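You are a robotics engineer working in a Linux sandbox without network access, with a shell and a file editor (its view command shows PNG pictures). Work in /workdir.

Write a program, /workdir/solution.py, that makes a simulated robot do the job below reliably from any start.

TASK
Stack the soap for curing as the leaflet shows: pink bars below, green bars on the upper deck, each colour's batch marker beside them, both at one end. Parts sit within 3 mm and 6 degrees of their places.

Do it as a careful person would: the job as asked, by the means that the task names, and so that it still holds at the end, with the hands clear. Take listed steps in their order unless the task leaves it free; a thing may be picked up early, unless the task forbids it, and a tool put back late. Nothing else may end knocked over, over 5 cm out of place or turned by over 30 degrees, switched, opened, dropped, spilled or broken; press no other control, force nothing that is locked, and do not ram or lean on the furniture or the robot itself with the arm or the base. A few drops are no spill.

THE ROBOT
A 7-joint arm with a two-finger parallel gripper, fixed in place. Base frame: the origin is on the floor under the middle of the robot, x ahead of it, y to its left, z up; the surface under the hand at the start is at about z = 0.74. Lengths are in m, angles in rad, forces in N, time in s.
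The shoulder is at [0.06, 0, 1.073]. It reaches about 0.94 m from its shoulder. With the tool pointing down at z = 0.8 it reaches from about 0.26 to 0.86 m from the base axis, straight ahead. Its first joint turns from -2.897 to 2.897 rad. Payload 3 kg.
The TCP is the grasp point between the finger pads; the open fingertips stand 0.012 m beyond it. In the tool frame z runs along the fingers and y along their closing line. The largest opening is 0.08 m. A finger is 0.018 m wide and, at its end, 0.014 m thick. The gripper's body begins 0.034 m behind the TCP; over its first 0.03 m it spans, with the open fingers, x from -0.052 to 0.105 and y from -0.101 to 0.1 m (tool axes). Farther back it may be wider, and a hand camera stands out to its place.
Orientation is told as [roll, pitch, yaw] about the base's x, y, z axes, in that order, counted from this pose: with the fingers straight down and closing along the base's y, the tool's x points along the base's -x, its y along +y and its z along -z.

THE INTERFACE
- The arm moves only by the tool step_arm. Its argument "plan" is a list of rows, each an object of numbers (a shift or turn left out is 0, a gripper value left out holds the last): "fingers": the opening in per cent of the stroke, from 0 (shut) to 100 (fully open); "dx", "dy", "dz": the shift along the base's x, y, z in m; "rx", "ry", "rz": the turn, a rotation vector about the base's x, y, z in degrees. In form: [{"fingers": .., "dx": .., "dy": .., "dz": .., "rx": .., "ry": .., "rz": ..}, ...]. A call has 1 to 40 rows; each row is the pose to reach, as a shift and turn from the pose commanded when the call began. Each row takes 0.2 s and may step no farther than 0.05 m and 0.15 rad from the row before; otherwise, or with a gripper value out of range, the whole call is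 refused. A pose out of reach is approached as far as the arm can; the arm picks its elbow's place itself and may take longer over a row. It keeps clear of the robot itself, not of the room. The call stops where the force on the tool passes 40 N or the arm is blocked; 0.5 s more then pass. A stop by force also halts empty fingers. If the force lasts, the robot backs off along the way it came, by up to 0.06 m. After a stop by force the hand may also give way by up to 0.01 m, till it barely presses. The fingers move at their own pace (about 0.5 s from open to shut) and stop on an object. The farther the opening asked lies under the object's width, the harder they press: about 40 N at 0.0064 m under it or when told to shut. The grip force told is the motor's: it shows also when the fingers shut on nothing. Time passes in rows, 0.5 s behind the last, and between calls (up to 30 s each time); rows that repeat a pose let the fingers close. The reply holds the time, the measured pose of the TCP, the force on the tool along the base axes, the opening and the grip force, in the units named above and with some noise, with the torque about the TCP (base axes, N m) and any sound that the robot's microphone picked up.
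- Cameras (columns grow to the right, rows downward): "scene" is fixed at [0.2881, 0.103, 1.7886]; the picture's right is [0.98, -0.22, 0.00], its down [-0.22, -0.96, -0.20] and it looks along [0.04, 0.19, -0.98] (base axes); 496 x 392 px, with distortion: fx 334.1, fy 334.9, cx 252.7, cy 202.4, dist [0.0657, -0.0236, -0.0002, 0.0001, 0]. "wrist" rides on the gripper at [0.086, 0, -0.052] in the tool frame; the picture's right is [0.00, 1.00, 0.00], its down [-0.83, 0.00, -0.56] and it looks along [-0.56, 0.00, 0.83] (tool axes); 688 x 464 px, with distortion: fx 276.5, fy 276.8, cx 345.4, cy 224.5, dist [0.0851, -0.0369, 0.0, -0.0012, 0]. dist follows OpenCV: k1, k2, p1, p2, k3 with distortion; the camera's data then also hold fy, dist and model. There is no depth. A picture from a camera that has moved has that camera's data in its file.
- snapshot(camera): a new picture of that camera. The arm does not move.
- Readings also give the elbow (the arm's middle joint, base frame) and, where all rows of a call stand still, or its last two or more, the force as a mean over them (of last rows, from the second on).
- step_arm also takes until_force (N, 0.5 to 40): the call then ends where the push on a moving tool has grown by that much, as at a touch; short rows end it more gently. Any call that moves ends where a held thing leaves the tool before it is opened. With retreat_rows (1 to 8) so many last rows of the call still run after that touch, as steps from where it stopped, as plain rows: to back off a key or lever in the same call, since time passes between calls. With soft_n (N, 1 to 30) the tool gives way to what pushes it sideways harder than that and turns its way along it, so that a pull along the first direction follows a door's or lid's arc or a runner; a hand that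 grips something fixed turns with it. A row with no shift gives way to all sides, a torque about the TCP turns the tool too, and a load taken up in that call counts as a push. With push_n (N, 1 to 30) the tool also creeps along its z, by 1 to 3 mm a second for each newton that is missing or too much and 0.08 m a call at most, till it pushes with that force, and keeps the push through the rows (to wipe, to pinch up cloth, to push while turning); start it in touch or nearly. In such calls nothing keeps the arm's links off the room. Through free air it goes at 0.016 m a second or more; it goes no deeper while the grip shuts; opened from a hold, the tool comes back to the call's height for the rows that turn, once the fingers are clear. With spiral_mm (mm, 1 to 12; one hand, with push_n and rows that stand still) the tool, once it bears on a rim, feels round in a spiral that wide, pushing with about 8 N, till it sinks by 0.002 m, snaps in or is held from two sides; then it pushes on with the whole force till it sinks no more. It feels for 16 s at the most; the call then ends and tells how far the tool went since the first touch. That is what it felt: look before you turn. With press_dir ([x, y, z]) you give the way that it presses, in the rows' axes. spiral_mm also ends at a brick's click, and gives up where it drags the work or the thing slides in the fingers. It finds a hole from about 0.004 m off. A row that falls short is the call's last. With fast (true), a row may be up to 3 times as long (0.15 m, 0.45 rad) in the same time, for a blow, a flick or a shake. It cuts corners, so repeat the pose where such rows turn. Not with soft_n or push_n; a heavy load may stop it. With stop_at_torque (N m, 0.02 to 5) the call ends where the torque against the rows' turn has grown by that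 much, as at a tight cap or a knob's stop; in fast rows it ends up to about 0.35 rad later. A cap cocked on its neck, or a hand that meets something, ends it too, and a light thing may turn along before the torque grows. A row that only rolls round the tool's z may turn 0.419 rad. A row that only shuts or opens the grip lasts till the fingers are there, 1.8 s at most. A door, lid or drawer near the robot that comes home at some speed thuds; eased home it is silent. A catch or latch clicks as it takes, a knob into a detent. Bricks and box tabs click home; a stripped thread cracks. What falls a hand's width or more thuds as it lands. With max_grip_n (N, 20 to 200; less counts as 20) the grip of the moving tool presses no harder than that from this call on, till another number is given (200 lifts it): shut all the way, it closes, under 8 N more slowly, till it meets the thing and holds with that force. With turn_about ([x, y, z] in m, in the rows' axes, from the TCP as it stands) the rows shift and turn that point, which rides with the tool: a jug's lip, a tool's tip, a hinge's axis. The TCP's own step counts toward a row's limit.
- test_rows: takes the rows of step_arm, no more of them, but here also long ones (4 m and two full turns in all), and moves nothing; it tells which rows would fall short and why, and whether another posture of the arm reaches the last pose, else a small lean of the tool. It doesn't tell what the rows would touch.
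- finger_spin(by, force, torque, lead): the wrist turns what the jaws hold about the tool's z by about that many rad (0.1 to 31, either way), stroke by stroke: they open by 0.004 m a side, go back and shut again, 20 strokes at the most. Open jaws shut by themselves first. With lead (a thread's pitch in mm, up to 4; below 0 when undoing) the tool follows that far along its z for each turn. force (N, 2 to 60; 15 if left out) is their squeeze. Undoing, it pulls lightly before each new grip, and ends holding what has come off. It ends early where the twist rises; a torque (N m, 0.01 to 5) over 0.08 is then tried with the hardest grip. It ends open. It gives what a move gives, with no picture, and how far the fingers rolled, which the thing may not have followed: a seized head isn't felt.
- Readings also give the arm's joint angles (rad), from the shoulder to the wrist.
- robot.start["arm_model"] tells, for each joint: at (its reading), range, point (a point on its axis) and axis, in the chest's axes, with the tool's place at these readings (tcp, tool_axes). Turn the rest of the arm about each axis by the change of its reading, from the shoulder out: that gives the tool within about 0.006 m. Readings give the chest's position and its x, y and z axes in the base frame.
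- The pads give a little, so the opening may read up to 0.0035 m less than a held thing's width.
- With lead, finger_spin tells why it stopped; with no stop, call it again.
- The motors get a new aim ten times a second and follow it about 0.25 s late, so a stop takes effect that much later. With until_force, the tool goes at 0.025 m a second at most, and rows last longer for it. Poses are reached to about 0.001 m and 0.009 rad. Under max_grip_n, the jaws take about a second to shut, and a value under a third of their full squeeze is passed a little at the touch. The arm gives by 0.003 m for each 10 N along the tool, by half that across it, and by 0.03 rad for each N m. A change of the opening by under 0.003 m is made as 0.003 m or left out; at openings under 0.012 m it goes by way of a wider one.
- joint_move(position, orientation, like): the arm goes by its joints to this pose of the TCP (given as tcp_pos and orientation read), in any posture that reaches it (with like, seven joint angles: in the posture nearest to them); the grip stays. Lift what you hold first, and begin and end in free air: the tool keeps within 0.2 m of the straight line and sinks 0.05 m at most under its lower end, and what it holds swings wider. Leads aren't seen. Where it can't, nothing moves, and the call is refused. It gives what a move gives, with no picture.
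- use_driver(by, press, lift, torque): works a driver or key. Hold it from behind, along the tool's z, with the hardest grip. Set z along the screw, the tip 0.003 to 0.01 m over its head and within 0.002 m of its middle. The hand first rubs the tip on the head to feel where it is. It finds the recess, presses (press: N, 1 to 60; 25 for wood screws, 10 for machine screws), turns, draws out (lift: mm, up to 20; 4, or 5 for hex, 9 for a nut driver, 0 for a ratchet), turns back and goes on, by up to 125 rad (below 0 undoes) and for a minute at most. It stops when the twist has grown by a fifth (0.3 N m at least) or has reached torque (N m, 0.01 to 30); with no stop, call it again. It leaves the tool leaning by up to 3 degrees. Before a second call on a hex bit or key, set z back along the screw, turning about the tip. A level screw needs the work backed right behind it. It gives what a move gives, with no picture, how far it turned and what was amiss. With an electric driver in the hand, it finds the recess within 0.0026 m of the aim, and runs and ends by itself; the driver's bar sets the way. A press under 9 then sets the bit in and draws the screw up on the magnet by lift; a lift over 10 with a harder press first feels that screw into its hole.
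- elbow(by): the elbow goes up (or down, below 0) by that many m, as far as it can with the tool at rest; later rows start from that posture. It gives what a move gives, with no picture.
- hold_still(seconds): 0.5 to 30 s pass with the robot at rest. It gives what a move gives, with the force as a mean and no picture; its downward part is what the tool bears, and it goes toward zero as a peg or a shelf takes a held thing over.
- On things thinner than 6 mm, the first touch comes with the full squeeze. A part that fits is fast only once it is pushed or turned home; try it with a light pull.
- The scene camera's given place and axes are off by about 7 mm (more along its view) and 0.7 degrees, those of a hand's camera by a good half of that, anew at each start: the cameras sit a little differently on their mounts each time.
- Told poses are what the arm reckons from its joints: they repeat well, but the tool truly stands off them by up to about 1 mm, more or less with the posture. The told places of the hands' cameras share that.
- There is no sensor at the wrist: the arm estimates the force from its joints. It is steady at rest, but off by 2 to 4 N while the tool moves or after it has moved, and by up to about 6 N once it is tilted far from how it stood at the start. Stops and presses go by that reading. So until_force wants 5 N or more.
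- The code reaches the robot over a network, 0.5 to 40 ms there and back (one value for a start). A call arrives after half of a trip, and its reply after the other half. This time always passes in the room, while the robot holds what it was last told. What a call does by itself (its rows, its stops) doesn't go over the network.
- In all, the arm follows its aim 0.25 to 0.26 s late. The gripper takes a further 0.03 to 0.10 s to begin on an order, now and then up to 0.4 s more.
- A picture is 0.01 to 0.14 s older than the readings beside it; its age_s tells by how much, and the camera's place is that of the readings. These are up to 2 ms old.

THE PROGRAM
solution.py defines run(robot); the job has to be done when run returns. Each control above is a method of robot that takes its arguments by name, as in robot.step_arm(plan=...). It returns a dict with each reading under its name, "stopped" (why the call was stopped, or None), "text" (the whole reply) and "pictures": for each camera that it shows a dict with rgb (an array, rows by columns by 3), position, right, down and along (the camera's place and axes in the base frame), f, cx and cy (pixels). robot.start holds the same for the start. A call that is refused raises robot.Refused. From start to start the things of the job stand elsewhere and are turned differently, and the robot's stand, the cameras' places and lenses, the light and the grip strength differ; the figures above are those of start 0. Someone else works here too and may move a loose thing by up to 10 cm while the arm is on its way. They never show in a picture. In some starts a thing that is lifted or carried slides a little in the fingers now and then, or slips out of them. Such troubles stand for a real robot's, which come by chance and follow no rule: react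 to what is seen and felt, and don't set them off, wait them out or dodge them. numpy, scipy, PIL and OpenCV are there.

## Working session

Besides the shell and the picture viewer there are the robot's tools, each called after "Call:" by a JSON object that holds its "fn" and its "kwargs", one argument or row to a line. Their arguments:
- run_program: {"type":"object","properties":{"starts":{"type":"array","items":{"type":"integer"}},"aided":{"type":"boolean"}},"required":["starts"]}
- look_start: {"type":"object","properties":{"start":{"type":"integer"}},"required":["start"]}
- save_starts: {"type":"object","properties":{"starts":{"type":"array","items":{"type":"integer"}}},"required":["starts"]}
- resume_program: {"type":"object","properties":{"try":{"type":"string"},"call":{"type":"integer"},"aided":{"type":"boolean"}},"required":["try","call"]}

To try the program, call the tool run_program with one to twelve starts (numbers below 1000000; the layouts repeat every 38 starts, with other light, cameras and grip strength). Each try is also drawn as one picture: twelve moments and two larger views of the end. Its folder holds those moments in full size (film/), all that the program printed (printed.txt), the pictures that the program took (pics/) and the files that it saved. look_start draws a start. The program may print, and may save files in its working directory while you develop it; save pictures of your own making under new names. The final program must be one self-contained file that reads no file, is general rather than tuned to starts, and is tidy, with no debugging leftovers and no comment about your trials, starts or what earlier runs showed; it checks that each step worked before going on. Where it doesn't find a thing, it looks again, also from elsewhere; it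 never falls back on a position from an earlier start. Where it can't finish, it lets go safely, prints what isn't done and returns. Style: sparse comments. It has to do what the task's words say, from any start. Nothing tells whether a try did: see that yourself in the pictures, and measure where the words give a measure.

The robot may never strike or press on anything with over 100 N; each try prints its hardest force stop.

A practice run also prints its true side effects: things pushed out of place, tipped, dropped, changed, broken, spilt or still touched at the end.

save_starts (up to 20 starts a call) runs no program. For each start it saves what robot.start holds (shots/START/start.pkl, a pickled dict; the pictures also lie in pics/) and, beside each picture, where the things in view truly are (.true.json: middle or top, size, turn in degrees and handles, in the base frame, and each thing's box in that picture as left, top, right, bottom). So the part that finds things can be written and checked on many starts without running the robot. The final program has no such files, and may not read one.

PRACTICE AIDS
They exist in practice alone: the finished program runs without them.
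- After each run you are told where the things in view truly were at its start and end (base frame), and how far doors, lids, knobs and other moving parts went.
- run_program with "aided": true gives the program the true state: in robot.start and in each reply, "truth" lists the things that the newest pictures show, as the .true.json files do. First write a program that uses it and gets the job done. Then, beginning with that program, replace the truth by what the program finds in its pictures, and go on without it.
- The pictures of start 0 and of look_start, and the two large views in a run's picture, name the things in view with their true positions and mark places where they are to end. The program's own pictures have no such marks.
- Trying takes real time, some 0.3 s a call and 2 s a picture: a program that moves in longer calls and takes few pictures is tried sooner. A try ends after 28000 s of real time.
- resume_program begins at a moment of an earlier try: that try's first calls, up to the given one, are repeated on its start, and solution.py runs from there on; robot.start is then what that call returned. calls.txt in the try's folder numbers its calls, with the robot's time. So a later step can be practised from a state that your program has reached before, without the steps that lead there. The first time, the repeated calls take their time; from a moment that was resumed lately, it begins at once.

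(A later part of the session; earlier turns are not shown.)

Call:
{"fn": "run_program", "kwargs": {
  "starts": [422,423,424,425,426,427,428,429,430,431,432,433]
}}

```text
start 422: the program ran to its end; ended at 480 s after 292 calls; force stops 0; side effects: none; picture: runs/045_start422/film.png
truly, at the start (base frame, m): rack base middle [0.564, -0.034, 0.754], turned -92.0 degrees; upper deck middle [0.354, -0.053, 0.749], turned -94.0 degrees; rack post middle [0.599, 0.182, 0.804], turned 0.0 degrees; rack post middle [0.599, 0.23, 0.804], turned 0.0 degrees; rack post middle [0.599, -0.272, 0.804], turned 0.0 degrees; rack post middle [0.599, -0.32, 0.804], turned 0.0 degrees; pink soap bar middle [0.377, 0.162, 0.773], turned 5.0 degrees; pink soap bar middle [0.356, 0.31, 0.773], turned -1.0 degrees; pink soap bar middle [0.348, -0.317, 0.773], turned -8.0 degrees; pink soap bar middle [0.503, 0.233, 0.773], turned -2.0 degrees; pink soap bar middle [0.487, -0.249, 0.773], turned -18.0 degrees; pink soap bar middle [0.485, -0.4, 0.773], turned -1.0 degrees; pink batch marker middle [0.764, 0.284, 0.765], turned 90.0 degrees; green soap bar middle [0.396, 0.227, 0.773], turned 15.0 degrees; green soap bar middle [0.359, -0.267, 0.773], turned -4.0 degrees; green soap bar middle [0.339, -0.398, 0.773], turned 39.0 degrees
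truly, at the end (base frame, m): rack base middle [0.564, -0.034, 0.754], turned -92.0 degrees; upper deck middle [0.564, -0.035, 0.872], turned -92.0 degrees; rack post middle [0.608, 0.122, 0.815], turned -32.0 degrees; rack post middle [0.528, 0.124, 0.815], turned 0.0 degrees; rack post middle [0.519, -0.19, 0.815], turned -2.0 degrees; pink soap bar middle [0.562, -0.103, 0.793], turned -2.0 degrees; pink soap bar middle [0.563, -0.058, 0.793], turned -2.0 degrees; pink soap bar middle [0.564, -0.011, 0.793], turned -2.0 degrees; pink soap bar middle [0.566, 0.034, 0.793], turned 0.0 degrees; pink soap bar middle [0.561, -0.15, 0.793], turned -2.0 degrees; pink soap bar middle [0.567, 0.081, 0.793], turned -1.0 degrees; green soap bar middle [0.566, 0.034, 0.906], turned 0.0 degrees; green soap bar middle [0.564, -0.059, 0.906], turned -2.0 degrees; green soap bar middle [0.566, -0.011, 0.906], turned 178.0 degrees; green soap bar middle [0.567, 0.081, 0.906], turned -2.0 degrees; green soap bar middle [0.562, -0.103, 0.906], turned -2.0 degrees
The stack is complete.

start 423: the program ran to its end; ended at 469 s after 287 calls; force stops 0; side effects: none; picture: runs/045_start423/film.png
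truly, at the start (base frame, m): rack base middle [0.397, 0.46, 0.754], turned -39.0 degrees; upper deck middle [0.249, 0.338, 0.749], turned -54.0 degrees; rack post middle [0.26, 0.658, 0.804], turned 45.0 degrees; rack post middle [0.226, 0.692, 0.804], turned 45.0 degrees; rack post middle [0.581, 0.337, 0.804], turned 45.0 degrees; rack post middle [0.614, 0.303, 0.804], turned 45.0 degrees; pink soap bar middle [0.098, 0.485, 0.773], turned 42.0 degrees; pink soap bar middle [0.02, 0.583, 0.773], turned 47.0 degrees; pink soap bar middle [0.44, 0.101, 0.773], turned 43.0 degrees; pink soap bar middle [0.149, 0.616, 0.773], turned -126.0 degrees; pink soap bar middle [0.495, 0.249, 0.773], turned 47.0 degrees; pink soap bar middle [0.591, 0.19, 0.773], turned -111.0 degrees; pink batch marker middle [0.177, 0.768, 0.765], turned -58.0 degrees; green soap bar middle [0.035, 0.513, 0.773], turned 63.0 degrees; green soap bar middle [0.396, 0.152, 0.773], turned 72.0 degrees; green soap bar middle [0.48, 0.055, 0.773], turned -135.0 degrees
truly, at the end (base frame, m): rack base middle [0.397, 0.46, 0.754], turned -39.0 degrees; upper deck middle [0.398, 0.459, 0.872], turned -40.0 degrees; rack post middle [0.301, 0.59, 0.815], turned 37.0 degrees; rack post middle [0.251, 0.528, 0.815], turned 61.0 degrees; rack post middle [0.493, 0.329, 0.815], turned 92.0 degrees; pink soap bar middle [0.416, 0.445, 0.793], turned 50.0 degrees; pink soap bar middle [0.344, 0.504, 0.793], turned 51.0 degrees; pink soap bar middle [0.451, 0.416, 0.793], turned 51.0 degrees; pink soap bar middle [0.379, 0.475, 0.793], turned -129.0 degrees; pink soap bar middle [0.308, 0.531, 0.793], turned 51.0 degrees; pink soap bar middle [0.487, 0.385, 0.793], turned -129.0 degrees; green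 soap bar middle [0.417, 0.444, 0.906], turned 50.0 degrees; green soap bar middle [0.488, 0.385, 0.906], turned 50.0 degrees; green soap bar middle [0.45, 0.415, 0.906], turned -129.0 degrees; green soap bar middle [0.309, 0.531, 0.906], turned 50.0 degrees; green soap bar middle [0.346, 0.503, 0.906], turned 52.0 degrees
The stack is complete.

start 424: the program ran to its end; ended at 454 s after 247 calls; force stops 0; side effects: none; picture: runs/045_start424/film.png
truly, at the start (base frame, m): rack base middle [0.504, 0.511, 0.754], turned -50.0 degrees; upper deck middle [0.36, 0.369, 0.749], turned -53.0 degrees; rack post middle [0.366, 0.694, 0.804], turned 45.0 degrees; rack post middle [0.332, 0.728, 0.804], turned 45.0 degrees; rack post middle [0.687, 0.373, 0.804], turned 45.0 degrees; rack post middle [0.721, 0.339, 0.804], turned 45.0 degrees; pink soap bar middle [0.194, 0.5, 0.773], turned 42.0 degrees; pink soap bar middle [0.118, 0.613, 0.773], turned 26.0 degrees; pink soap bar middle [0.542, 0.159, 0.773], turned 38.0 degrees; pink soap bar middle [0.236, 0.652, 0.773], turned 29.0 degrees; pink soap bar middle [0.619, 0.309, 0.773], turned 50.0 degrees; pink soap bar middle [0.703, 0.208, 0.773], turned 52.0 degrees; pink batch marker middle [0.372, 0.822, 0.765], turned -90.0 degrees; green soap bar middle [0.158, 0.567, 0.773], turned 39.0 degrees; green soap bar middle [0.483, 0.194, 0.773], turned 50.0 degrees; green soap bar middle [0.605, 0.115, 0.773], turned -90.0 degrees
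truly, at the end (base frame, m): rack base middle [0.504, 0.511, 0.754], turned -50.0 degrees; upper deck middle [0.36, 0.369, 0.749], turned -53.0 degrees; rack post middle [0.366, 0.694, 0.804], turned 45.0 degrees; rack post middle [0.487, 0.268, 0.806], turned -6.0 degrees; rack post middle [0.687, 0.373, 0.804], turned 45.0 degrees; rack post middle [0.721, 0.339, 0.804], turned 45.0 degrees; pink soap bar middle [0.489, 0.53, 0.793], turned 40.0 degrees; pink soap bar middle [0.43, 0.601, 0.793], turned 40.0 degrees; pink soap bar middle [0.519, 0.493, 0.793], turned 40.0 degrees; pink soap bar middle [0.461, 0.564, 0.793], turned 42.0 degrees; pink soap bar middle [0.578, 0.422, 0.793], turned 40.0 degrees; pink soap bar middle [0.547, 0.459, 0.793], turned 39.0 degrees; pink batch marker middle [0.405, 0.874, 0.748], turned 121.0 degrees; green soap bar middle [0.158, 0.567, 0.773], turned 39.0 degrees; green soap bar middle [0.225, 0.652, 0.773], turned 90.0 degrees; green soap bar middle [0.605, 0.115, 0.773], turned -90.0 degrees
Setback: the pink bar slipped out.
Setback: the grip on the pink marker failed.
Stopped: there is no room or reach for moving the pink marker. Not done: 1 x pink marker, 4 x post, 1 x deck, 1 x green marker, 6 x green bar.

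start 425: the program ran to its end; ended at 515 s after 296 calls; force stops 0; side effects: none; picture: runs/045_start425/film.png
truly, at the start (base frame, m): rack base middle [0.462, 0.459, 0.754], turned -55.0 degrees; upper deck middle [0.327, 0.346, 0.749], turned -43.0 degrees; rack post middle [0.33, 0.658, 0.804], turned 45.0 degrees; rack post middle [0.296, 0.692, 0.804], turned 45.0 degrees; rack post middle [0.651, 0.337, 0.804], turned 45.0 degrees; rack post middle [0.685, 0.303, 0.804], turned 45.0 degrees; pink soap bar middle [0.175, 0.498, 0.773], turned 39.0 degrees; pink soap bar middle [0.083, 0.567, 0.773], turned 36.0 degrees; pink soap bar middle [0.512, 0.159, 0.773], turned 47.0 degrees; pink soap bar middle [0.223, 0.615, 0.773], turned 41.0 degrees; pink soap bar middle [0.566, 0.264, 0.773], turned 49.0 degrees; pink soap bar middle [0.651, 0.176, 0.773], turned 22.0 degrees; pink batch marker middle [0.295, 0.791, 0.765], turned -63.0 degrees; green soap bar middle [0.12, 0.52, 0.773], turned 41.0 degrees; green soap bar middle [0.461, 0.191, 0.773], turned 47.0 degrees; green soap bar middle [0.546, 0.063, 0.773], turned 169.0 degrees
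truly, at the end (base frame, m): rack base middle [0.462, 0.459, 0.754], turned -55.0 degrees; upper deck middle [0.462, 0.459, 0.872], turned -55.0 degrees; rack post middle [0.405, 0.611, 0.815], turned 17.0 degrees; rack post middle [0.34, 0.564, 0.815], turned 47.0 degrees; rack post middle [0.519, 0.307, 0.815], turned 57.0 degrees; pink soap bar middle [0.449, 0.478, 0.793], turned 35.0 degrees; pink soap bar middle [0.501, 0.402, 0.793], turned 35.0 degrees; pink soap bar middle [0.423, 0.514, 0.793], turned 36.0 degrees; pink soap bar middle [0.475, 0.439, 0.793], turned 36.0 degrees; pink soap bar middle [0.395, 0.552, 0.793], turned 35.0 degrees; pink soap bar middle [0.529, 0.364, 0.793], turned 35.0 degrees; green soap bar middle [0.501, 0.403, 0.906], turned 35.0 degrees; green soap bar middle [0.528, 0.364, 0.906], turned 35.0 degrees; green soap bar middle [0.476, 0.44, 0.906], turned -143.0 degrees; green soap bar middle [0.449, 0.478, 0.906], turned 35.0 degrees; green soap bar middle [0.423, 0.516, 0.906], turned 37.0 degrees
The stack is complete.

start 426: the program ran to its end; ended at 537 s after 306 calls; force stops 0; side effects: none; picture: runs/045_start426/film.png
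truly, at the start (base frame, m): rack base middle [0.437, 0.5, 0.754], turned -38.0 degrees; upper deck middle [0.313, 0.411, 0.749], turned -43.0 degrees; rack post middle [0.295, 0.694, 0.804], turned 45.0 degrees; rack post middle [0.261, 0.728, 0.804], turned 45.0 degrees; rack post middle [0.616, 0.373, 0.804], turned 45.0 degrees; rack post middle [0.65, 0.339, 0.804], turned 45.0 degrees; pink soap bar middle [0.135, 0.521, 0.773], turned 43.0 degrees; pink soap bar middle [0.043, 0.595, 0.773], turned 30.0 degrees; pink soap bar middle [0.463, 0.167, 0.773], turned -135.0 degrees; pink soap bar middle [0.175, 0.633, 0.773], turned 45.0 degrees; pink soap bar middle [0.541, 0.3, 0.773], turned 37.0 degrees; pink soap bar middle [0.58, 0.172, 0.773], turned 51.0 degrees; pink batch marker middle [0.205, 0.792, 0.765], turned 82.0 degrees; green soap bar middle [0.088, 0.555, 0.773], turned 45.0 degrees; green soap bar middle [0.441, 0.21, 0.773], turned 42.0 degrees; green soap bar middle [0.505, 0.091, 0.773], turned -114.0 degrees
truly, at the end (base frame, m): rack base middle [0.437, 0.5, 0.754], turned -38.0 degrees; upper deck middle [0.438, 0.5, 0.872], turned -38.0 degrees; rack post middle [0.339, 0.628, 0.815], turned 5.0 degrees; rack post middle [0.29, 0.565, 0.815], turned 60.0 degrees; rack post middle [0.536, 0.371, 0.815], turned 93.0 degrees; pink soap bar middle [0.492, 0.457, 0.793], turned 52.0 degrees; pink soap bar middle [0.528, 0.427, 0.793], turned 52.0 degrees; pink soap bar middle [0.347, 0.571, 0.793], turned -128.0 degrees; pink soap bar middle [0.42, 0.515, 0.793], turned 52.0 degrees; pink soap bar middle [0.457, 0.485, 0.793], turned 52.0 degrees; pink soap bar middle [0.384, 0.541, 0.793], turned 52.0 degrees; green soap bar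 middle [0.384, 0.543, 0.906], turned 54.0 degrees; green soap bar middle [0.458, 0.485, 0.906], turned 52.0 degrees; green soap bar middle [0.491, 0.457, 0.906], turned -128.0 degrees; green soap bar middle [0.346, 0.571, 0.906], turned 52.0 degrees; green soap bar middle [0.419, 0.515, 0.906], turned -128.0 degrees
The stack is complete.

start 427: the program ran to its end; ended at 572 s after 334 calls; force stops 0; side effects: none; picture: runs/045_start427/film.png
truly, at the start (base frame, m): rack base middle [0.349, 0.525, 0.754], turned -2.0 degrees; upper deck middle [0.352, 0.366, 0.749], turned 2.0 degrees; rack post middle [0.118, 0.599, 0.804], turned 90.0 degrees; rack post middle [0.07, 0.599, 0.804], turned 90.0 degrees; rack post middle [0.572, 0.599, 0.804], turned 90.0 degrees; rack post middle [0.62, 0.599, 0.804], turned 90.0 degrees; pink soap bar middle [0.004, 0.347, 0.773], turned 91.0 degrees; pink soap bar middle [0.63, 0.339, 0.773], turned 78.0 degrees; pink soap bar middle [0.076, 0.527, 0.773], turned 89.0 degrees; pink soap bar middle [0.565, 0.513, 0.773], turned 83.0 degrees; pink soap bar middle [0.684, 0.481, 0.773], turned 97.0 degrees; pink batch marker middle [0.009, 0.77, 0.765], turned 39.0 degrees; green soap bar middle [0.058, 0.378, 0.773], turned 87.0 degrees; green soap bar middle [0.567, 0.358, 0.773], turned 88.0 degrees; green soap bar middle [0.713, 0.371, 0.773], turned 73.0 degrees; green soap bar middle [0.14, 0.467, 0.773], turned 99.0 degrees
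truly, at the end (base frame, m): rack base middle [0.349, 0.525, 0.754], turned -2.0 degrees; upper deck middle [0.349, 0.525, 0.872], turned -2.0 degrees; rack post middle [0.193, 0.57, 0.815], turned 147.0 degrees; rack post middle [0.191, 0.489, 0.815], turned 82.0 degrees; rack post middle [0.505, 0.48, 0.815], turned 82.0 degrees; pink soap bar middle [0.373, 0.524, 0.793], turned 89.0 degrees; pink soap bar middle [0.326, 0.525, 0.793], turned 89.0 degrees; pink soap bar middle [0.282, 0.526, 0.793], turned 88.0 degrees; pink soap bar middle [0.466, 0.522, 0.793], turned 88.0 degrees; pink soap bar middle [0.235, 0.526, 0.793], turned 88.0 degrees; pink soap bar middle [0.418, 0.523, 0.793], turned 88.0 degrees; green soap bar middle [0.373, 0.523, 0.906], turned 89.0 degrees; green soap bar middle [0.466, 0.521, 0.906], turned 88.0 degrees; green soap bar middle [0.418, 0.522, 0.906], turned 88.0 degrees; green soap bar middle [0.233, 0.528, 0.906], turned 88.0 degrees; green soap bar middle [0.281, 0.528, 0.906], turned 89.0 degrees
The stack is complete.

start 428: the program ran to its end; ended at 544 s after 315 calls; force stops 0; side effects: none; picture: runs/045_start428/film.png
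truly, at the start (base frame, m): rack base middle [0.721, -0.091, 0.754], turned -95.0 degrees; upper deck middle [0.532, -0.1, 0.749], turned -104.0 degrees; rack post middle [0.749, 0.132, 0.804], turned 0.0 degrees; rack post middle [0.749, 0.18, 0.804], turned 0.0 degrees; rack post middle [0.749, -0.322, 0.804], turned 0.0 degrees; rack post middle [0.749, -0.37, 0.804], turned 0.0 degrees; pink soap bar middle [0.523, 0.119, 0.773], turned -6.0 degrees; pink soap bar middle [0.527, 0.254, 0.773], turned 3.0 degrees; pink soap bar middle [0.491, -0.374, 0.773], turned 1.0 degrees; pink soap bar middle [0.656, 0.18, 0.773], turned 13.0 degrees; pink soap bar middle [0.636, -0.314, 0.773], turned -5.0 degrees; pink soap bar middle [0.637, -0.436, 0.773], turned 149.0 degrees; pink batch marker middle [0.906, 0.259, 0.765], turned -151.0 degrees; green soap bar middle [0.502, 0.178, 0.773], turned 5.0 degrees; green soap bar middle [0.483, -0.316, 0.773], turned 1.0 degrees; green soap bar middle [0.52, -0.435, 0.773], turned 3.0 degrees
truly, at the end (base frame, m): rack base middle [0.721, -0.091, 0.754], turned -95.0 degrees; upper deck middle [0.721, -0.091, 0.872], turned -95.0 degrees; rack post middle [0.773, 0.062, 0.815], turned -60.0 degrees; rack post middle [0.693, 0.068, 0.815], turned -32.0 degrees; rack post middle [0.668, -0.244, 0.815], turned -11.0 degrees; pink soap bar middle [0.727, -0.023, 0.793], turned -3.0 degrees; pink soap bar middle [0.72, -0.116, 0.793], turned -5.0 degrees; pink soap bar middle [0.73, 0.024, 0.793], turned -5.0 degrees; pink soap bar middle [0.723, -0.068, 0.793], turned -4.0 degrees; pink soap bar middle [0.715, -0.16, 0.793], turned -5.0 degrees; pink soap bar middle [0.711, -0.207, 0.793], turned 176.0 degrees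; green soap bar middle [0.719, -0.116, 0.906], turned -5.0 degrees; green soap bar middle [0.712, -0.207, 0.906], turned -4.0 degrees; green soap bar middle [0.723, -0.068, 0.906], turned -4.0 degrees; green soap bar middle [0.73, 0.025, 0.906], turned -5.0 degrees; green soap bar middle [0.727, -0.022, 0.906], turned -2.0 degrees
Setback: the pink bar slipped out.
The stack is complete.

start 429: the program ran to its end; ended at 495 s after 292 calls; force stops 0; side effects: none; picture: runs/045_start429/film.png
truly, at the start (base frame, m): rack base middle [0.245, 0.554, 0.754], turned -170.0 degrees; upper deck middle [0.24, 0.373, 0.749], turned 7.0 degrees; rack post middle [0.018, 0.599, 0.804], turned 90.0 degrees; rack post middle [-0.03, 0.599, 0.804], turned 90.0 degrees; rack post middle [0.472, 0.599, 0.804], turned 90.0 degrees; rack post middle [0.52, 0.599, 0.804], turned 90.0 degrees; pink soap bar middle [0.026, 0.393, 0.773], turned 80.0 degrees; pink soap bar middle [-0.088, 0.345, 0.773], turned 95.0 degrees; pink soap bar middle [0.513, 0.346, 0.773], turned 82.0 degrees; pink soap bar middle [-0.028, 0.479, 0.773], turned 91.0 degrees; pink soap bar middle [0.472, 0.492, 0.773], turned 84.0 degrees; pink soap bar middle [0.59, 0.524, 0.773], turned 138.0 degrees; pink batch marker middle [-0.014, 0.786, 0.765], turned -101.0 degrees; green soap bar middle [-0.031, 0.338, 0.773], turned 79.0 degrees; green soap bar middle [0.457, 0.388, 0.773], turned 92.0 degrees; green soap bar middle [0.581, 0.354, 0.773], turned 106.0 degrees
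truly, at the end (base frame, m): rack base middle [0.245, 0.554, 0.754], turned -170.0 degrees; upper deck middle [0.246, 0.555, 0.872], turned 10.0 degrees; rack post middle [0.083, 0.567, 0.815], turned 40.0 degrees; rack post middle [0.097, 0.488, 0.815], turned 77.0 degrees; rack post middle [0.407, 0.542, 0.815], turned 103.0 degrees; pink soap bar middle [0.36, 0.573, 0.793], turned 100.0 degrees; pink soap bar middle [0.179, 0.543, 0.793], turned 100.0 degrees; pink soap bar middle [0.314, 0.566, 0.793], turned 100.0 degrees; pink soap bar middle [0.223, 0.55, 0.793], turned 100.0 degrees; pink soap bar middle [0.132, 0.534, 0.793], turned 100.0 degrees; pink soap bar middle [0.268, 0.558, 0.793], turned 100.0 degrees; green soap bar middle [0.18, 0.543, 0.906], turned 100.0 degrees; green soap bar middle [0.361, 0.575, 0.906], turned 100.0 degrees; green soap bar middle [0.133, 0.535, 0.906], turned 100.0 degrees; green soap bar middle [0.223, 0.551, 0.906], turned 100.0 degrees; green soap bar middle [0.27, 0.559, 0.906], turned 100.0 degrees
The stack is complete.

start 430: the program ran to its end; ended at 503 s after 305 calls; force stops 0; side effects: none; picture: runs/045_start430/film.png
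truly, at the start (base frame, m): rack base middle [0.428, 0.444, 0.754], turned -43.0 degrees; upper deck middle [0.335, 0.322, 0.749], turned -47.0 degrees; rack post middle [0.33, 0.658, 0.804], turned 45.0 degrees; rack post middle [0.296, 0.692, 0.804], turned 45.0 degrees; rack post middle [0.651, 0.337, 0.804], turned 45.0 degrees; rack post middle [0.685, 0.303, 0.804], turned 45.0 degrees; pink soap bar middle [0.168, 0.447, 0.773], turned 45.0 degrees; pink soap bar middle [0.038, 0.561, 0.773], turned 43.0 degrees; pink soap bar middle [0.492, 0.114, 0.773], turned 31.0 degrees; pink soap bar middle [0.206, 0.627, 0.773], turned -66.0 degrees; pink soap bar middle [0.572, 0.29, 0.773], turned 48.0 degrees; pink soap bar middle [0.648, 0.184, 0.773], turned 52.0 degrees; pink batch marker middle [0.283, 0.751, 0.765], turned 37.0 degrees; green soap bar middle [0.142, 0.546, 0.773], turned 67.0 degrees; green soap bar middle [0.479, 0.177, 0.773], turned 43.0 degrees; green soap bar middle [0.571, 0.105, 0.773], turned 47.0 degrees
truly, at the end (base frame, m): rack base middle [0.428, 0.444, 0.754], turned -43.0 degrees; upper deck middle [0.428, 0.444, 0.872], turned -43.0 degrees; rack post middle [0.339, 0.58, 0.815], turned 29.0 degrees; rack post middle [0.286, 0.521, 0.815], turned 44.0 degrees; rack post middle [0.516, 0.308, 0.815], turned 66.0 degrees; pink soap bar middle [0.446, 0.428, 0.793], turned 48.0 degrees; pink soap bar middle [0.376, 0.491, 0.793], turned 48.0 degrees; pink soap bar middle [0.479, 0.398, 0.793], turned 47.0 degrees; pink soap bar middle [0.411, 0.46, 0.793], turned -133.0 degrees; pink soap bar middle [0.343, 0.522, 0.793], turned 47.0 degrees; pink soap bar middle [0.514, 0.365, 0.793], turned 47.0 degrees; green soap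 bar middle [0.377, 0.49, 0.906], turned 46.0 degrees; green soap bar middle [0.512, 0.366, 0.906], turned 48.0 degrees; green soap bar middle [0.478, 0.398, 0.906], turned 47.0 degrees; green soap bar middle [0.343, 0.522, 0.906], turned 48.0 degrees; green soap bar middle [0.411, 0.46, 0.906], turned 47.0 degrees
The stack is complete.

start 431: the program ran to its end; ended at 448 s after 279 calls; force stops 0; side effects: none; picture: runs/045_start431/film.png
truly, at the start (base frame, m): rack base middle [0.485, 0.369, 0.754], turned -41.0 degrees; upper deck middle [0.332, 0.214, 0.749], turned 137.0 degrees; rack post middle [0.366, 0.552, 0.804], turned 45.0 degrees; rack post middle [0.332, 0.586, 0.804], turned 45.0 degrees; rack post middle [0.687, 0.231, 0.804], turned 45.0 degrees; rack post middle [0.721, 0.197, 0.804], turned 45.0 degrees; pink soap bar middle [0.196, 0.372, 0.773], turned 50.0 degrees; pink soap bar middle [0.097, 0.451, 0.773], turned -160.0 degrees; pink soap bar middle [0.552, 0.006, 0.773], turned 44.0 degrees; pink soap bar middle [0.27, 0.515, 0.773], turned 44.0 degrees; pink soap bar middle [0.488, 0.216, 0.773], turned -39.0 degrees; pink soap bar middle [0.691, 0.076, 0.773], turned 59.0 degrees; pink batch marker middle [0.262, 0.626, 0.765], turned -77.0 degrees; green soap bar middle [0.181, 0.428, 0.773], turned 49.0 degrees; green soap bar middle [0.577, 0.107, 0.773], turned 42.0 degrees; green soap bar middle [0.595, -0.031, 0.773], turned 36.0 degrees
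truly, at the end (base frame, m): rack base middle [0.485, 0.369, 0.754], turned -41.0 degrees; upper deck middle [0.486, 0.369, 0.872], turned 139.0 degrees; rack post middle [0.393, 0.502, 0.815], turned 6.0 degrees; rack post middle [0.34, 0.442, 0.815], turned 34.0 degrees; rack post middle [0.577, 0.236, 0.815], turned 38.0 degrees; pink soap bar middle [0.399, 0.444, 0.793], turned 49.0 degrees; pink soap bar middle [0.434, 0.413, 0.793], turned -130.0 degrees; pink soap bar middle [0.539, 0.323, 0.793], turned 49.0 degrees; pink soap bar middle [0.468, 0.383, 0.793], turned 49.0 degrees; pink soap bar middle [0.573, 0.292, 0.793], turned 49.0 degrees; pink soap bar middle [0.504, 0.353, 0.793], turned 50.0 degrees; green soap bar middle [0.505, 0.353, 0.906], turned 49.0 degrees; green soap bar middle [0.573, 0.292, 0.906], turned 49.0 degrees; green soap bar middle [0.538, 0.323, 0.906], turned 49.0 degrees; green soap bar middle [0.399, 0.443, 0.906], turned 49.0 degrees; green soap bar middle [0.434, 0.414, 0.906], turned -129.0 degrees
The stack is complete.

start 432: the program ran to its end; ended at 506 s after 296 calls; force stops 0; side effects: none; picture: runs/045_start432/film.png
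truly, at the start (base frame, m): rack base middle [0.52, 0.31, 0.754], turned -52.0 degrees; upper deck middle [0.382, 0.194, 0.749], turned 130.0 degrees; rack post middle [0.401, 0.517, 0.804], turned 45.0 degrees; rack post middle [0.367, 0.551, 0.804], turned 45.0 degrees; rack post middle [0.722, 0.196, 0.804], turned 45.0 degrees; rack post middle [0.756, 0.162, 0.804], turned 45.0 degrees; pink soap bar middle [0.224, 0.337, 0.773], turned 48.0 degrees; pink soap bar middle [0.154, 0.449, 0.773], turned 62.0 degrees; pink soap bar middle [0.585, -0.008, 0.773], turned -148.0 degrees; pink soap bar middle [0.281, 0.479, 0.773], turned 45.0 degrees; pink soap bar middle [0.65, 0.138, 0.773], turned 37.0 degrees; pink soap bar middle [0.741, 0.042, 0.773], turned 152.0 degrees; pink batch marker middle [0.448, 0.669, 0.765], turned -113.0 degrees; green soap bar middle [0.209, 0.395, 0.773], turned 54.0 degrees; green soap bar middle [0.532, 0.024, 0.773], turned 51.0 degrees; green soap bar middle [0.632, -0.051, 0.773], turned 44.0 degrees
truly, at the end (base frame, m): rack base middle [0.52, 0.31, 0.754], turned -52.0 degrees; upper deck middle [0.519, 0.311, 0.872], turned 128.0 degrees; rack post middle [0.454, 0.458, 0.815], turned -7.0 degrees; rack post middle [0.391, 0.409, 0.815], turned 29.0 degrees; rack post middle [0.584, 0.162, 0.815], turned 32.0 degrees; pink soap bar middle [0.504, 0.328, 0.793], turned 38.0 degrees; pink soap bar middle [0.535, 0.292, 0.793], turned 40.0 degrees; pink soap bar middle [0.478, 0.363, 0.793], turned -141.0 degrees; pink soap bar middle [0.561, 0.256, 0.793], turned 38.0 degrees; pink soap bar middle [0.448, 0.401, 0.793], turned 38.0 degrees; pink soap bar middle [0.592, 0.218, 0.793], turned -142.0 degrees;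 green soap bar middle [0.478, 0.365, 0.906], turned 40.0 degrees; green soap bar middle [0.535, 0.291, 0.906], turned 38.0 degrees; green soap bar middle [0.56, 0.255, 0.906], turned 38.0 degrees; green soap bar middle [0.447, 0.401, 0.906], turned 38.0 degrees; green soap bar middle [0.505, 0.329, 0.906], turned 38.0 degrees
The stack is complete.

start 433: the program ran to its end; ended at 642 s after 375 calls; force stops 0; side effects: none; picture: runs/045_start433/film.png
truly, at the start (base frame, m): rack base middle [0.399, 0.495, 0.754], turned -45.0 degrees; upper deck middle [0.3, 0.378, 0.749], turned -45.0 degrees; rack post middle [0.295, 0.694, 0.804], turned 45.0 degrees; rack post middle [0.261, 0.728, 0.804], turned 45.0 degrees; rack post middle [0.616, 0.373, 0.804], turned 45.0 degrees; rack post middle [0.65, 0.339, 0.804], turned 45.0 degrees; pink soap bar middle [0.115, 0.497, 0.773], turned 24.0 degrees; pink soap bar middle [0.049, 0.605, 0.773], turned -121.0 degrees; pink soap bar middle [0.486, 0.167, 0.773], turned -147.0 degrees; pink soap bar middle [0.194, 0.651, 0.773], turned 46.0 degrees; pink soap bar middle [0.53, 0.312, 0.773], turned 27.0 degrees; pink soap bar middle [0.641, 0.225, 0.773], turned 160.0 degrees; pink batch marker middle [0.214, 0.807, 0.765], turned -74.0 degrees; green soap bar middle [0.094, 0.568, 0.773], turned 42.0 degrees; green soap bar middle [0.34, 0.202, 0.773], turned -39.0 degrees; green soap bar middle [0.553, 0.15, 0.773], turned -144.0 degrees
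truly, at the end (base frame, m): rack base middle [0.399, 0.495, 0.754], turned -45.0 degrees; upper deck middle [0.399, 0.495, 0.872], turned -45.0 degrees; rack post middle [0.316, 0.634, 0.815], turned 19.0 degrees; rack post middle [0.259, 0.577, 0.815], turned 60.0 degrees; rack post middle [0.481, 0.356, 0.815], turned 66.0 degrees; pink soap bar middle [0.416, 0.477, 0.793], turned 45.0 degrees; pink soap bar middle [0.351, 0.543, 0.793], turned -134.0 degrees; pink soap bar middle [0.481, 0.412, 0.793], turned -135.0 degrees; pink soap bar middle [0.382, 0.511, 0.793], turned 45.0 degrees; pink soap bar middle [0.317, 0.576, 0.793], turned 45.0 degrees; pink soap bar middle [0.447, 0.446, 0.793], turned -135.0 degrees; green soap bar middle [0.352, 0.543, 0.906], turned 45.0 degrees; green soap bar middle [0.447, 0.445, 0.906], turned 46.0 degrees; green soap bar middle [0.417, 0.478, 0.906], turned -135.0 degrees; green soap bar middle [0.481, 0.412, 0.906], turned 45.0 degrees; green soap bar middle [0.382, 0.511, 0.906], turned -135.0 degrees
Setback: the pink bar slipped out.
Setback: the green bar slipped out.
The stack is complete.
```

```bash
cd /workdir && ls runs/045_start424 runs/045_start424/film && ls runs/045_start424/pics | wc -l && cat runs/045_start424/printed.txt && ls *.py *.sh src* | head -80
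```

```text
runs/045_start424:
calls.txt
film
film.png
pics
printed.txt
solution.py

runs/045_start424/film:
00_0s.png
01_28s.png
02_51s.png
03_74s.png
04_101s.png
05_121s.png
06_161s.png
07_205s.png
08_257s.png
09_322s.png
10_382s.png
11_454s.png
142
Setback: the pink bar slipped out.
Setback: the grip on the pink marker failed.
Stopped: there is no room or reach for moving the pink marker. Not done: 1 x pink marker, 4 x post, 1 x deck, 1 x green marker, 6 x green bar.
build.sh
cal0.py
cam.py
carries.py
col0.py
dl.py
drop.py
ed.py
ends.py
final.py
gs.py
hl.py
jl.py
lib0.py
m2.py
m3.py
m4.py
m5.py
meas.py
mkres.py
mkw.py
mo.py
phys.py
rec.py
replay.py
rl.py
sim.py
solution.py
solution_044.py
t1.py
t10.py
t11.py
t12.py
t13.py
t14.py
t15.py
t16.py
t17.py
t18.py
t19.py
t2.py
t20.py
t21.py
t22.py
t23.py
t24.py
t25.py
t26.py
t27.py
t28.py
t3.py
t30.py
t31.py
t32.py
t33.py
t34.py
t35.py
t36.py
t37.py
t38.py
t39.py
t4.py
t40.py
t41.py
t42.py
t43.py
t44.py
t45.py
t46.py
t47.py
t48.py
t49.py
t5.py
t50.py
t51.py
t52.py
t53.py
t54.py
t55.py
t56.py
```

View /workdir/runs/045_start424/film.png

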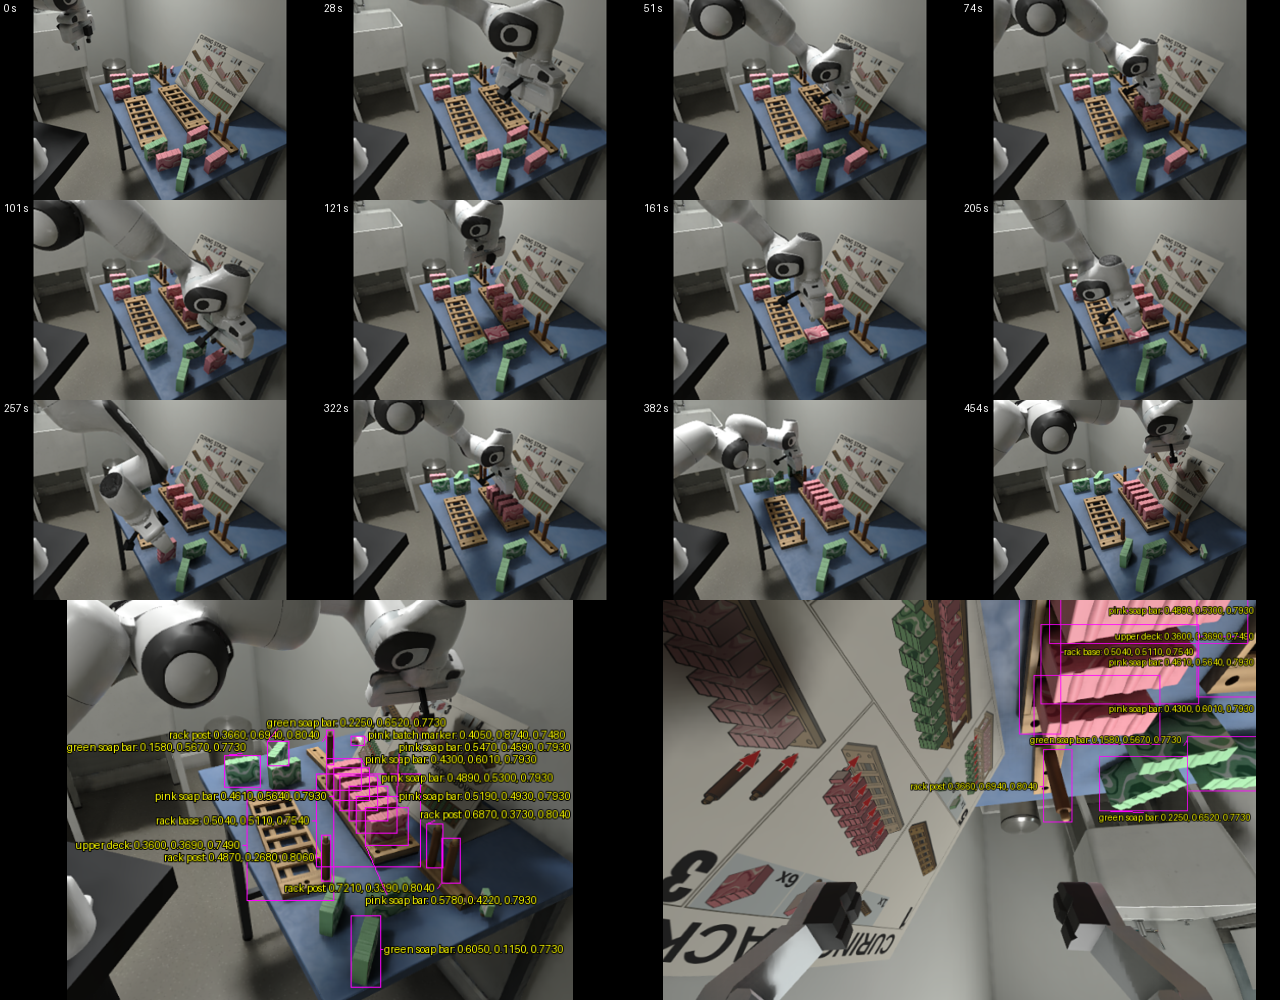

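```bash
cd /workdir && cut -c1-190 runs/045_start424/calls.txt | tail -62; ls runs/045_start424/pics | grep png | tail -26; ls src*; cat replay.py; cat final.py
```

```text
186 344.4 s step_arm
187 345.3 s step_arm
188 346.6 s step_arm
189 346.6 s snapshot
190 352.3 s step_arm
191 352.3 s snapshot
192 356.0 s step_arm
193 356.9 s step_arm
194 357.8 s step_arm
195 362.4 s step_arm
196 364.4 s step_arm
197 364.4 s snapshot
198 366.8 s step_arm
199 368.4 s step_arm
200 369.4 s step_arm
201 370.7 s step_arm
202 370.7 s snapshot
203 378.1 s step_arm
204 378.1 s snapshot
205 381.6 s step_arm
206 382.5 s step_arm
207 383.4 s step_arm
208 388.1 s step_arm
209 392.0 s step_arm
210 392.8 s elbow
211 392.8 s snapshot
212 395.2 s step_arm
213 396.3 s step_arm
214 397.2 s step_arm
215 398.5 s step_arm
216 398.5 s snapshot
217 400.2 s elbow
218 404.9 s step_arm
219 405.9 s step_arm
220 405.9 s snapshot
221 408.8 s step_arm
222 409.9 s step_arm
223 411.1 s step_arm
224 412.4 s step_arm
225 413.3 s step_arm
226 416.6 s step_arm
227 416.6 s snapshot
228 418.4 s step_arm
229 418.4 s snapshot
230 420.4 s step_arm
231 420.4 s snapshot
232 424.0 s step_arm
233 424.0 s snapshot
234 428.6 s step_arm
235 429.7 s step_arm
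236 429.7 s snapshot
237 433.5 s step_arm
238 433.5 s snapshot
239 435.4 s step_arm
240 435.4 s snapshot
241 437.0 s step_arm
242 437.0 s snapshot
243 448.4 s step_arm
244 448.4 s snapshot
245 452.4 s step_arm
246 452.4 s snapshot
247 454.1 s elbow
180_wrist.png
188_wrist.png
194_wrist.png
196_wrist.png
202_wrist.png
208_wrist.png
211_wrist.png
218_wrist.png
223_wrist.png
225_wrist.png
232_wrist.png
237_wrist.png
239_wrist.png
247_wrist.png
252_wrist.png
257_wrist.png
264_wrist.png
266_wrist.png
268_wrist.png
270_wrist.png
274_wrist.png
276_wrist.png
278_wrist.png
280_wrist.png
282_wrist.png
285_wrist.png
src:
a_base.py
b_detect.py
b_find.py
b_fit.py
c_arm.py
d_plan.py
dev.py
e_order.py
f_job.py
t_drop.py
t_near.py
t_reach.py
t_survey.py

src_013:
a_base.py
b_detect.py
b_find.py
b_fit.py
c_arm.py
d_plan.py
dev.py
e_order.py
f_job.py
t_near.py
t_reach.py
t_survey.py

src_016:
a_base.py
b_detect.py
b_find.py
b_fit.py
c_arm.py
d_plan.py
dev.py
e_order.py
f_job.py
t_drop.py
t_near.py
t_reach.py
t_survey.py

src_019:
a_base.py
b_detect.py
b_find.py
b_fit.py
c_arm.py
d_plan.py
dev.py
e_order.py
f_job.py
t_drop.py
t_near.py
t_reach.py
t_survey.py

src_020:
a_base.py
b_detect.py
b_find.py
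b_fit.py
c_arm.py
d_plan.py
dev.py
e_order.py
f_job.py
t_drop.py
t_near.py
t_reach.py
t_survey.py

src_024:
a_base.py
b_detect.py
b_find.py
b_fit.py
c_arm.py
d_plan.py
dev.py
e_order.py
f_job.py
t_drop.py
t_near.py
t_reach.py
t_survey.py

src_031:
a_base.py
b_detect.py
b_find.py
b_fit.py
c_arm.py
d_plan.py
dev.py
e_order.py
f_job.py
t_drop.py
t_near.py
t_reach.py
t_survey.py

src_032:
a_base.py
b_detect.py
b_find.py
b_fit.py
c_arm.py
d_plan.py
dev.py
e_order.py
f_job.py
t_drop.py
t_near.py
t_reach.py
t_survey.py

src_038:
a_base.py
b_detect.py
b_find.py
b_fit.py
c_arm.py
d_plan.py
dev.py
e_order.py
f_job.py
t_drop.py
t_near.py
t_reach.py
t_survey.py

src_040:
a_base.py
b_detect.py
b_find.py
b_fit.py
c_arm.py
d_plan.py
dev.py
e_order.py
f_job.py
t_drop.py
t_near.py
t_reach.py
t_survey.py

src_041:
a_base.py
b_detect.py
b_find.py
b_fit.py
c_arm.py
d_plan.py
dev.py
e_order.py
f_job.py
t_drop.py
t_near.py
t_reach.py
t_survey.py

src_043:
a_base.py
b_detect.py
b_find.py
b_fit.py
c_arm.py
d_plan.py
dev.py
e_order.py
f_job.py
t_drop.py
t_near.py
t_reach.py
t_survey.py

src_044:
a_base.py
b_detect.py
b_find.py
b_fit.py
c_arm.py
d_plan.py
dev.py
e_order.py
f_job.py
t_drop.py
t_near.py
t_reach.py
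t_survey.py
# does solution.py make the same calls as a logged try?  python replay.py RUN [final]
import sys,os,pickle,cv2,numpy as np,time
run=sys.argv[1]; L=pickle.load(open(f'/workdir/runs/{run}/log.pkl','rb'))
def fat(r):
    r=dict(r); r.pop('state',None); r['pictures']={k:{a:(cv2.imdecode(b,1) if a=='rgb' else b) for a,b in p.items()} for k,p in r.get('pictures',{}).items()}; return r
def flat(o): return [x for k in sorted(o) for x in flat(o[k])] if isinstance(o,dict) else [x for v in o for x in flat(v)] if isinstance(o,(list,tuple)) else [] if isinstance(o,str) else [o]
class Differs(BaseException): pass
class R:
    class Refused(Exception): pass
    start=fat(L[0][2]); i=0
    def __getattr__(s,n):
        def call(**kw):
            if R.i+1>=len(L): raise Differs('goes on')
            name,k,r=L[R.i+1]
            if name!=n and n in('elbow','joint_move'): raise R.Refused('')
            R.i+=1; a,b=flat(kw),flat(k)
            if name!=n or len(a)!=len(b) or np.abs(np.subtract(a,b)).max(initial=0)>2e-3: raise Differs(f'call {R.i} {n} {name} {len(a)} {len(b)}')
            return fat(r)
        return call
G={}; exec(compile(open('/workdir/solution.py').read(),'solution.py','exec'),G); os.chdir('/tmp'); t=time.time()
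try: G['run'](R()); print(run,'same',R.i,len(L)-1,round(time.time()-t))
except Differs as e: print(run,'DIFFERS',e)
# the deliverable: the sources without the development wrapper and its log calls
import ast,re
s=''.join(open(f'src/{n}.py').read() for n in 'a_base b_find b_fit b_detect c_arm d_plan e_order f_job'.split())
s=s.replace('                if attempt:\n                    log("offer"','                log("offer"')
s=''.join(l for l in s.splitlines(True) if not re.match(r'\s*log\("',l))
for old,new in [('        off = inv(T) @ self.arm.T\n',''),('touched = self.arm.move','self.arm.move'),('    first = tries[0]\n',''),('    score, support, d = max(tries','    _, support, d = max(tries')]:
    assert s.count(old)==1,old
    s=s.replace(old,new)
ast.parse(s); open('solution.py','w').write(s)
```

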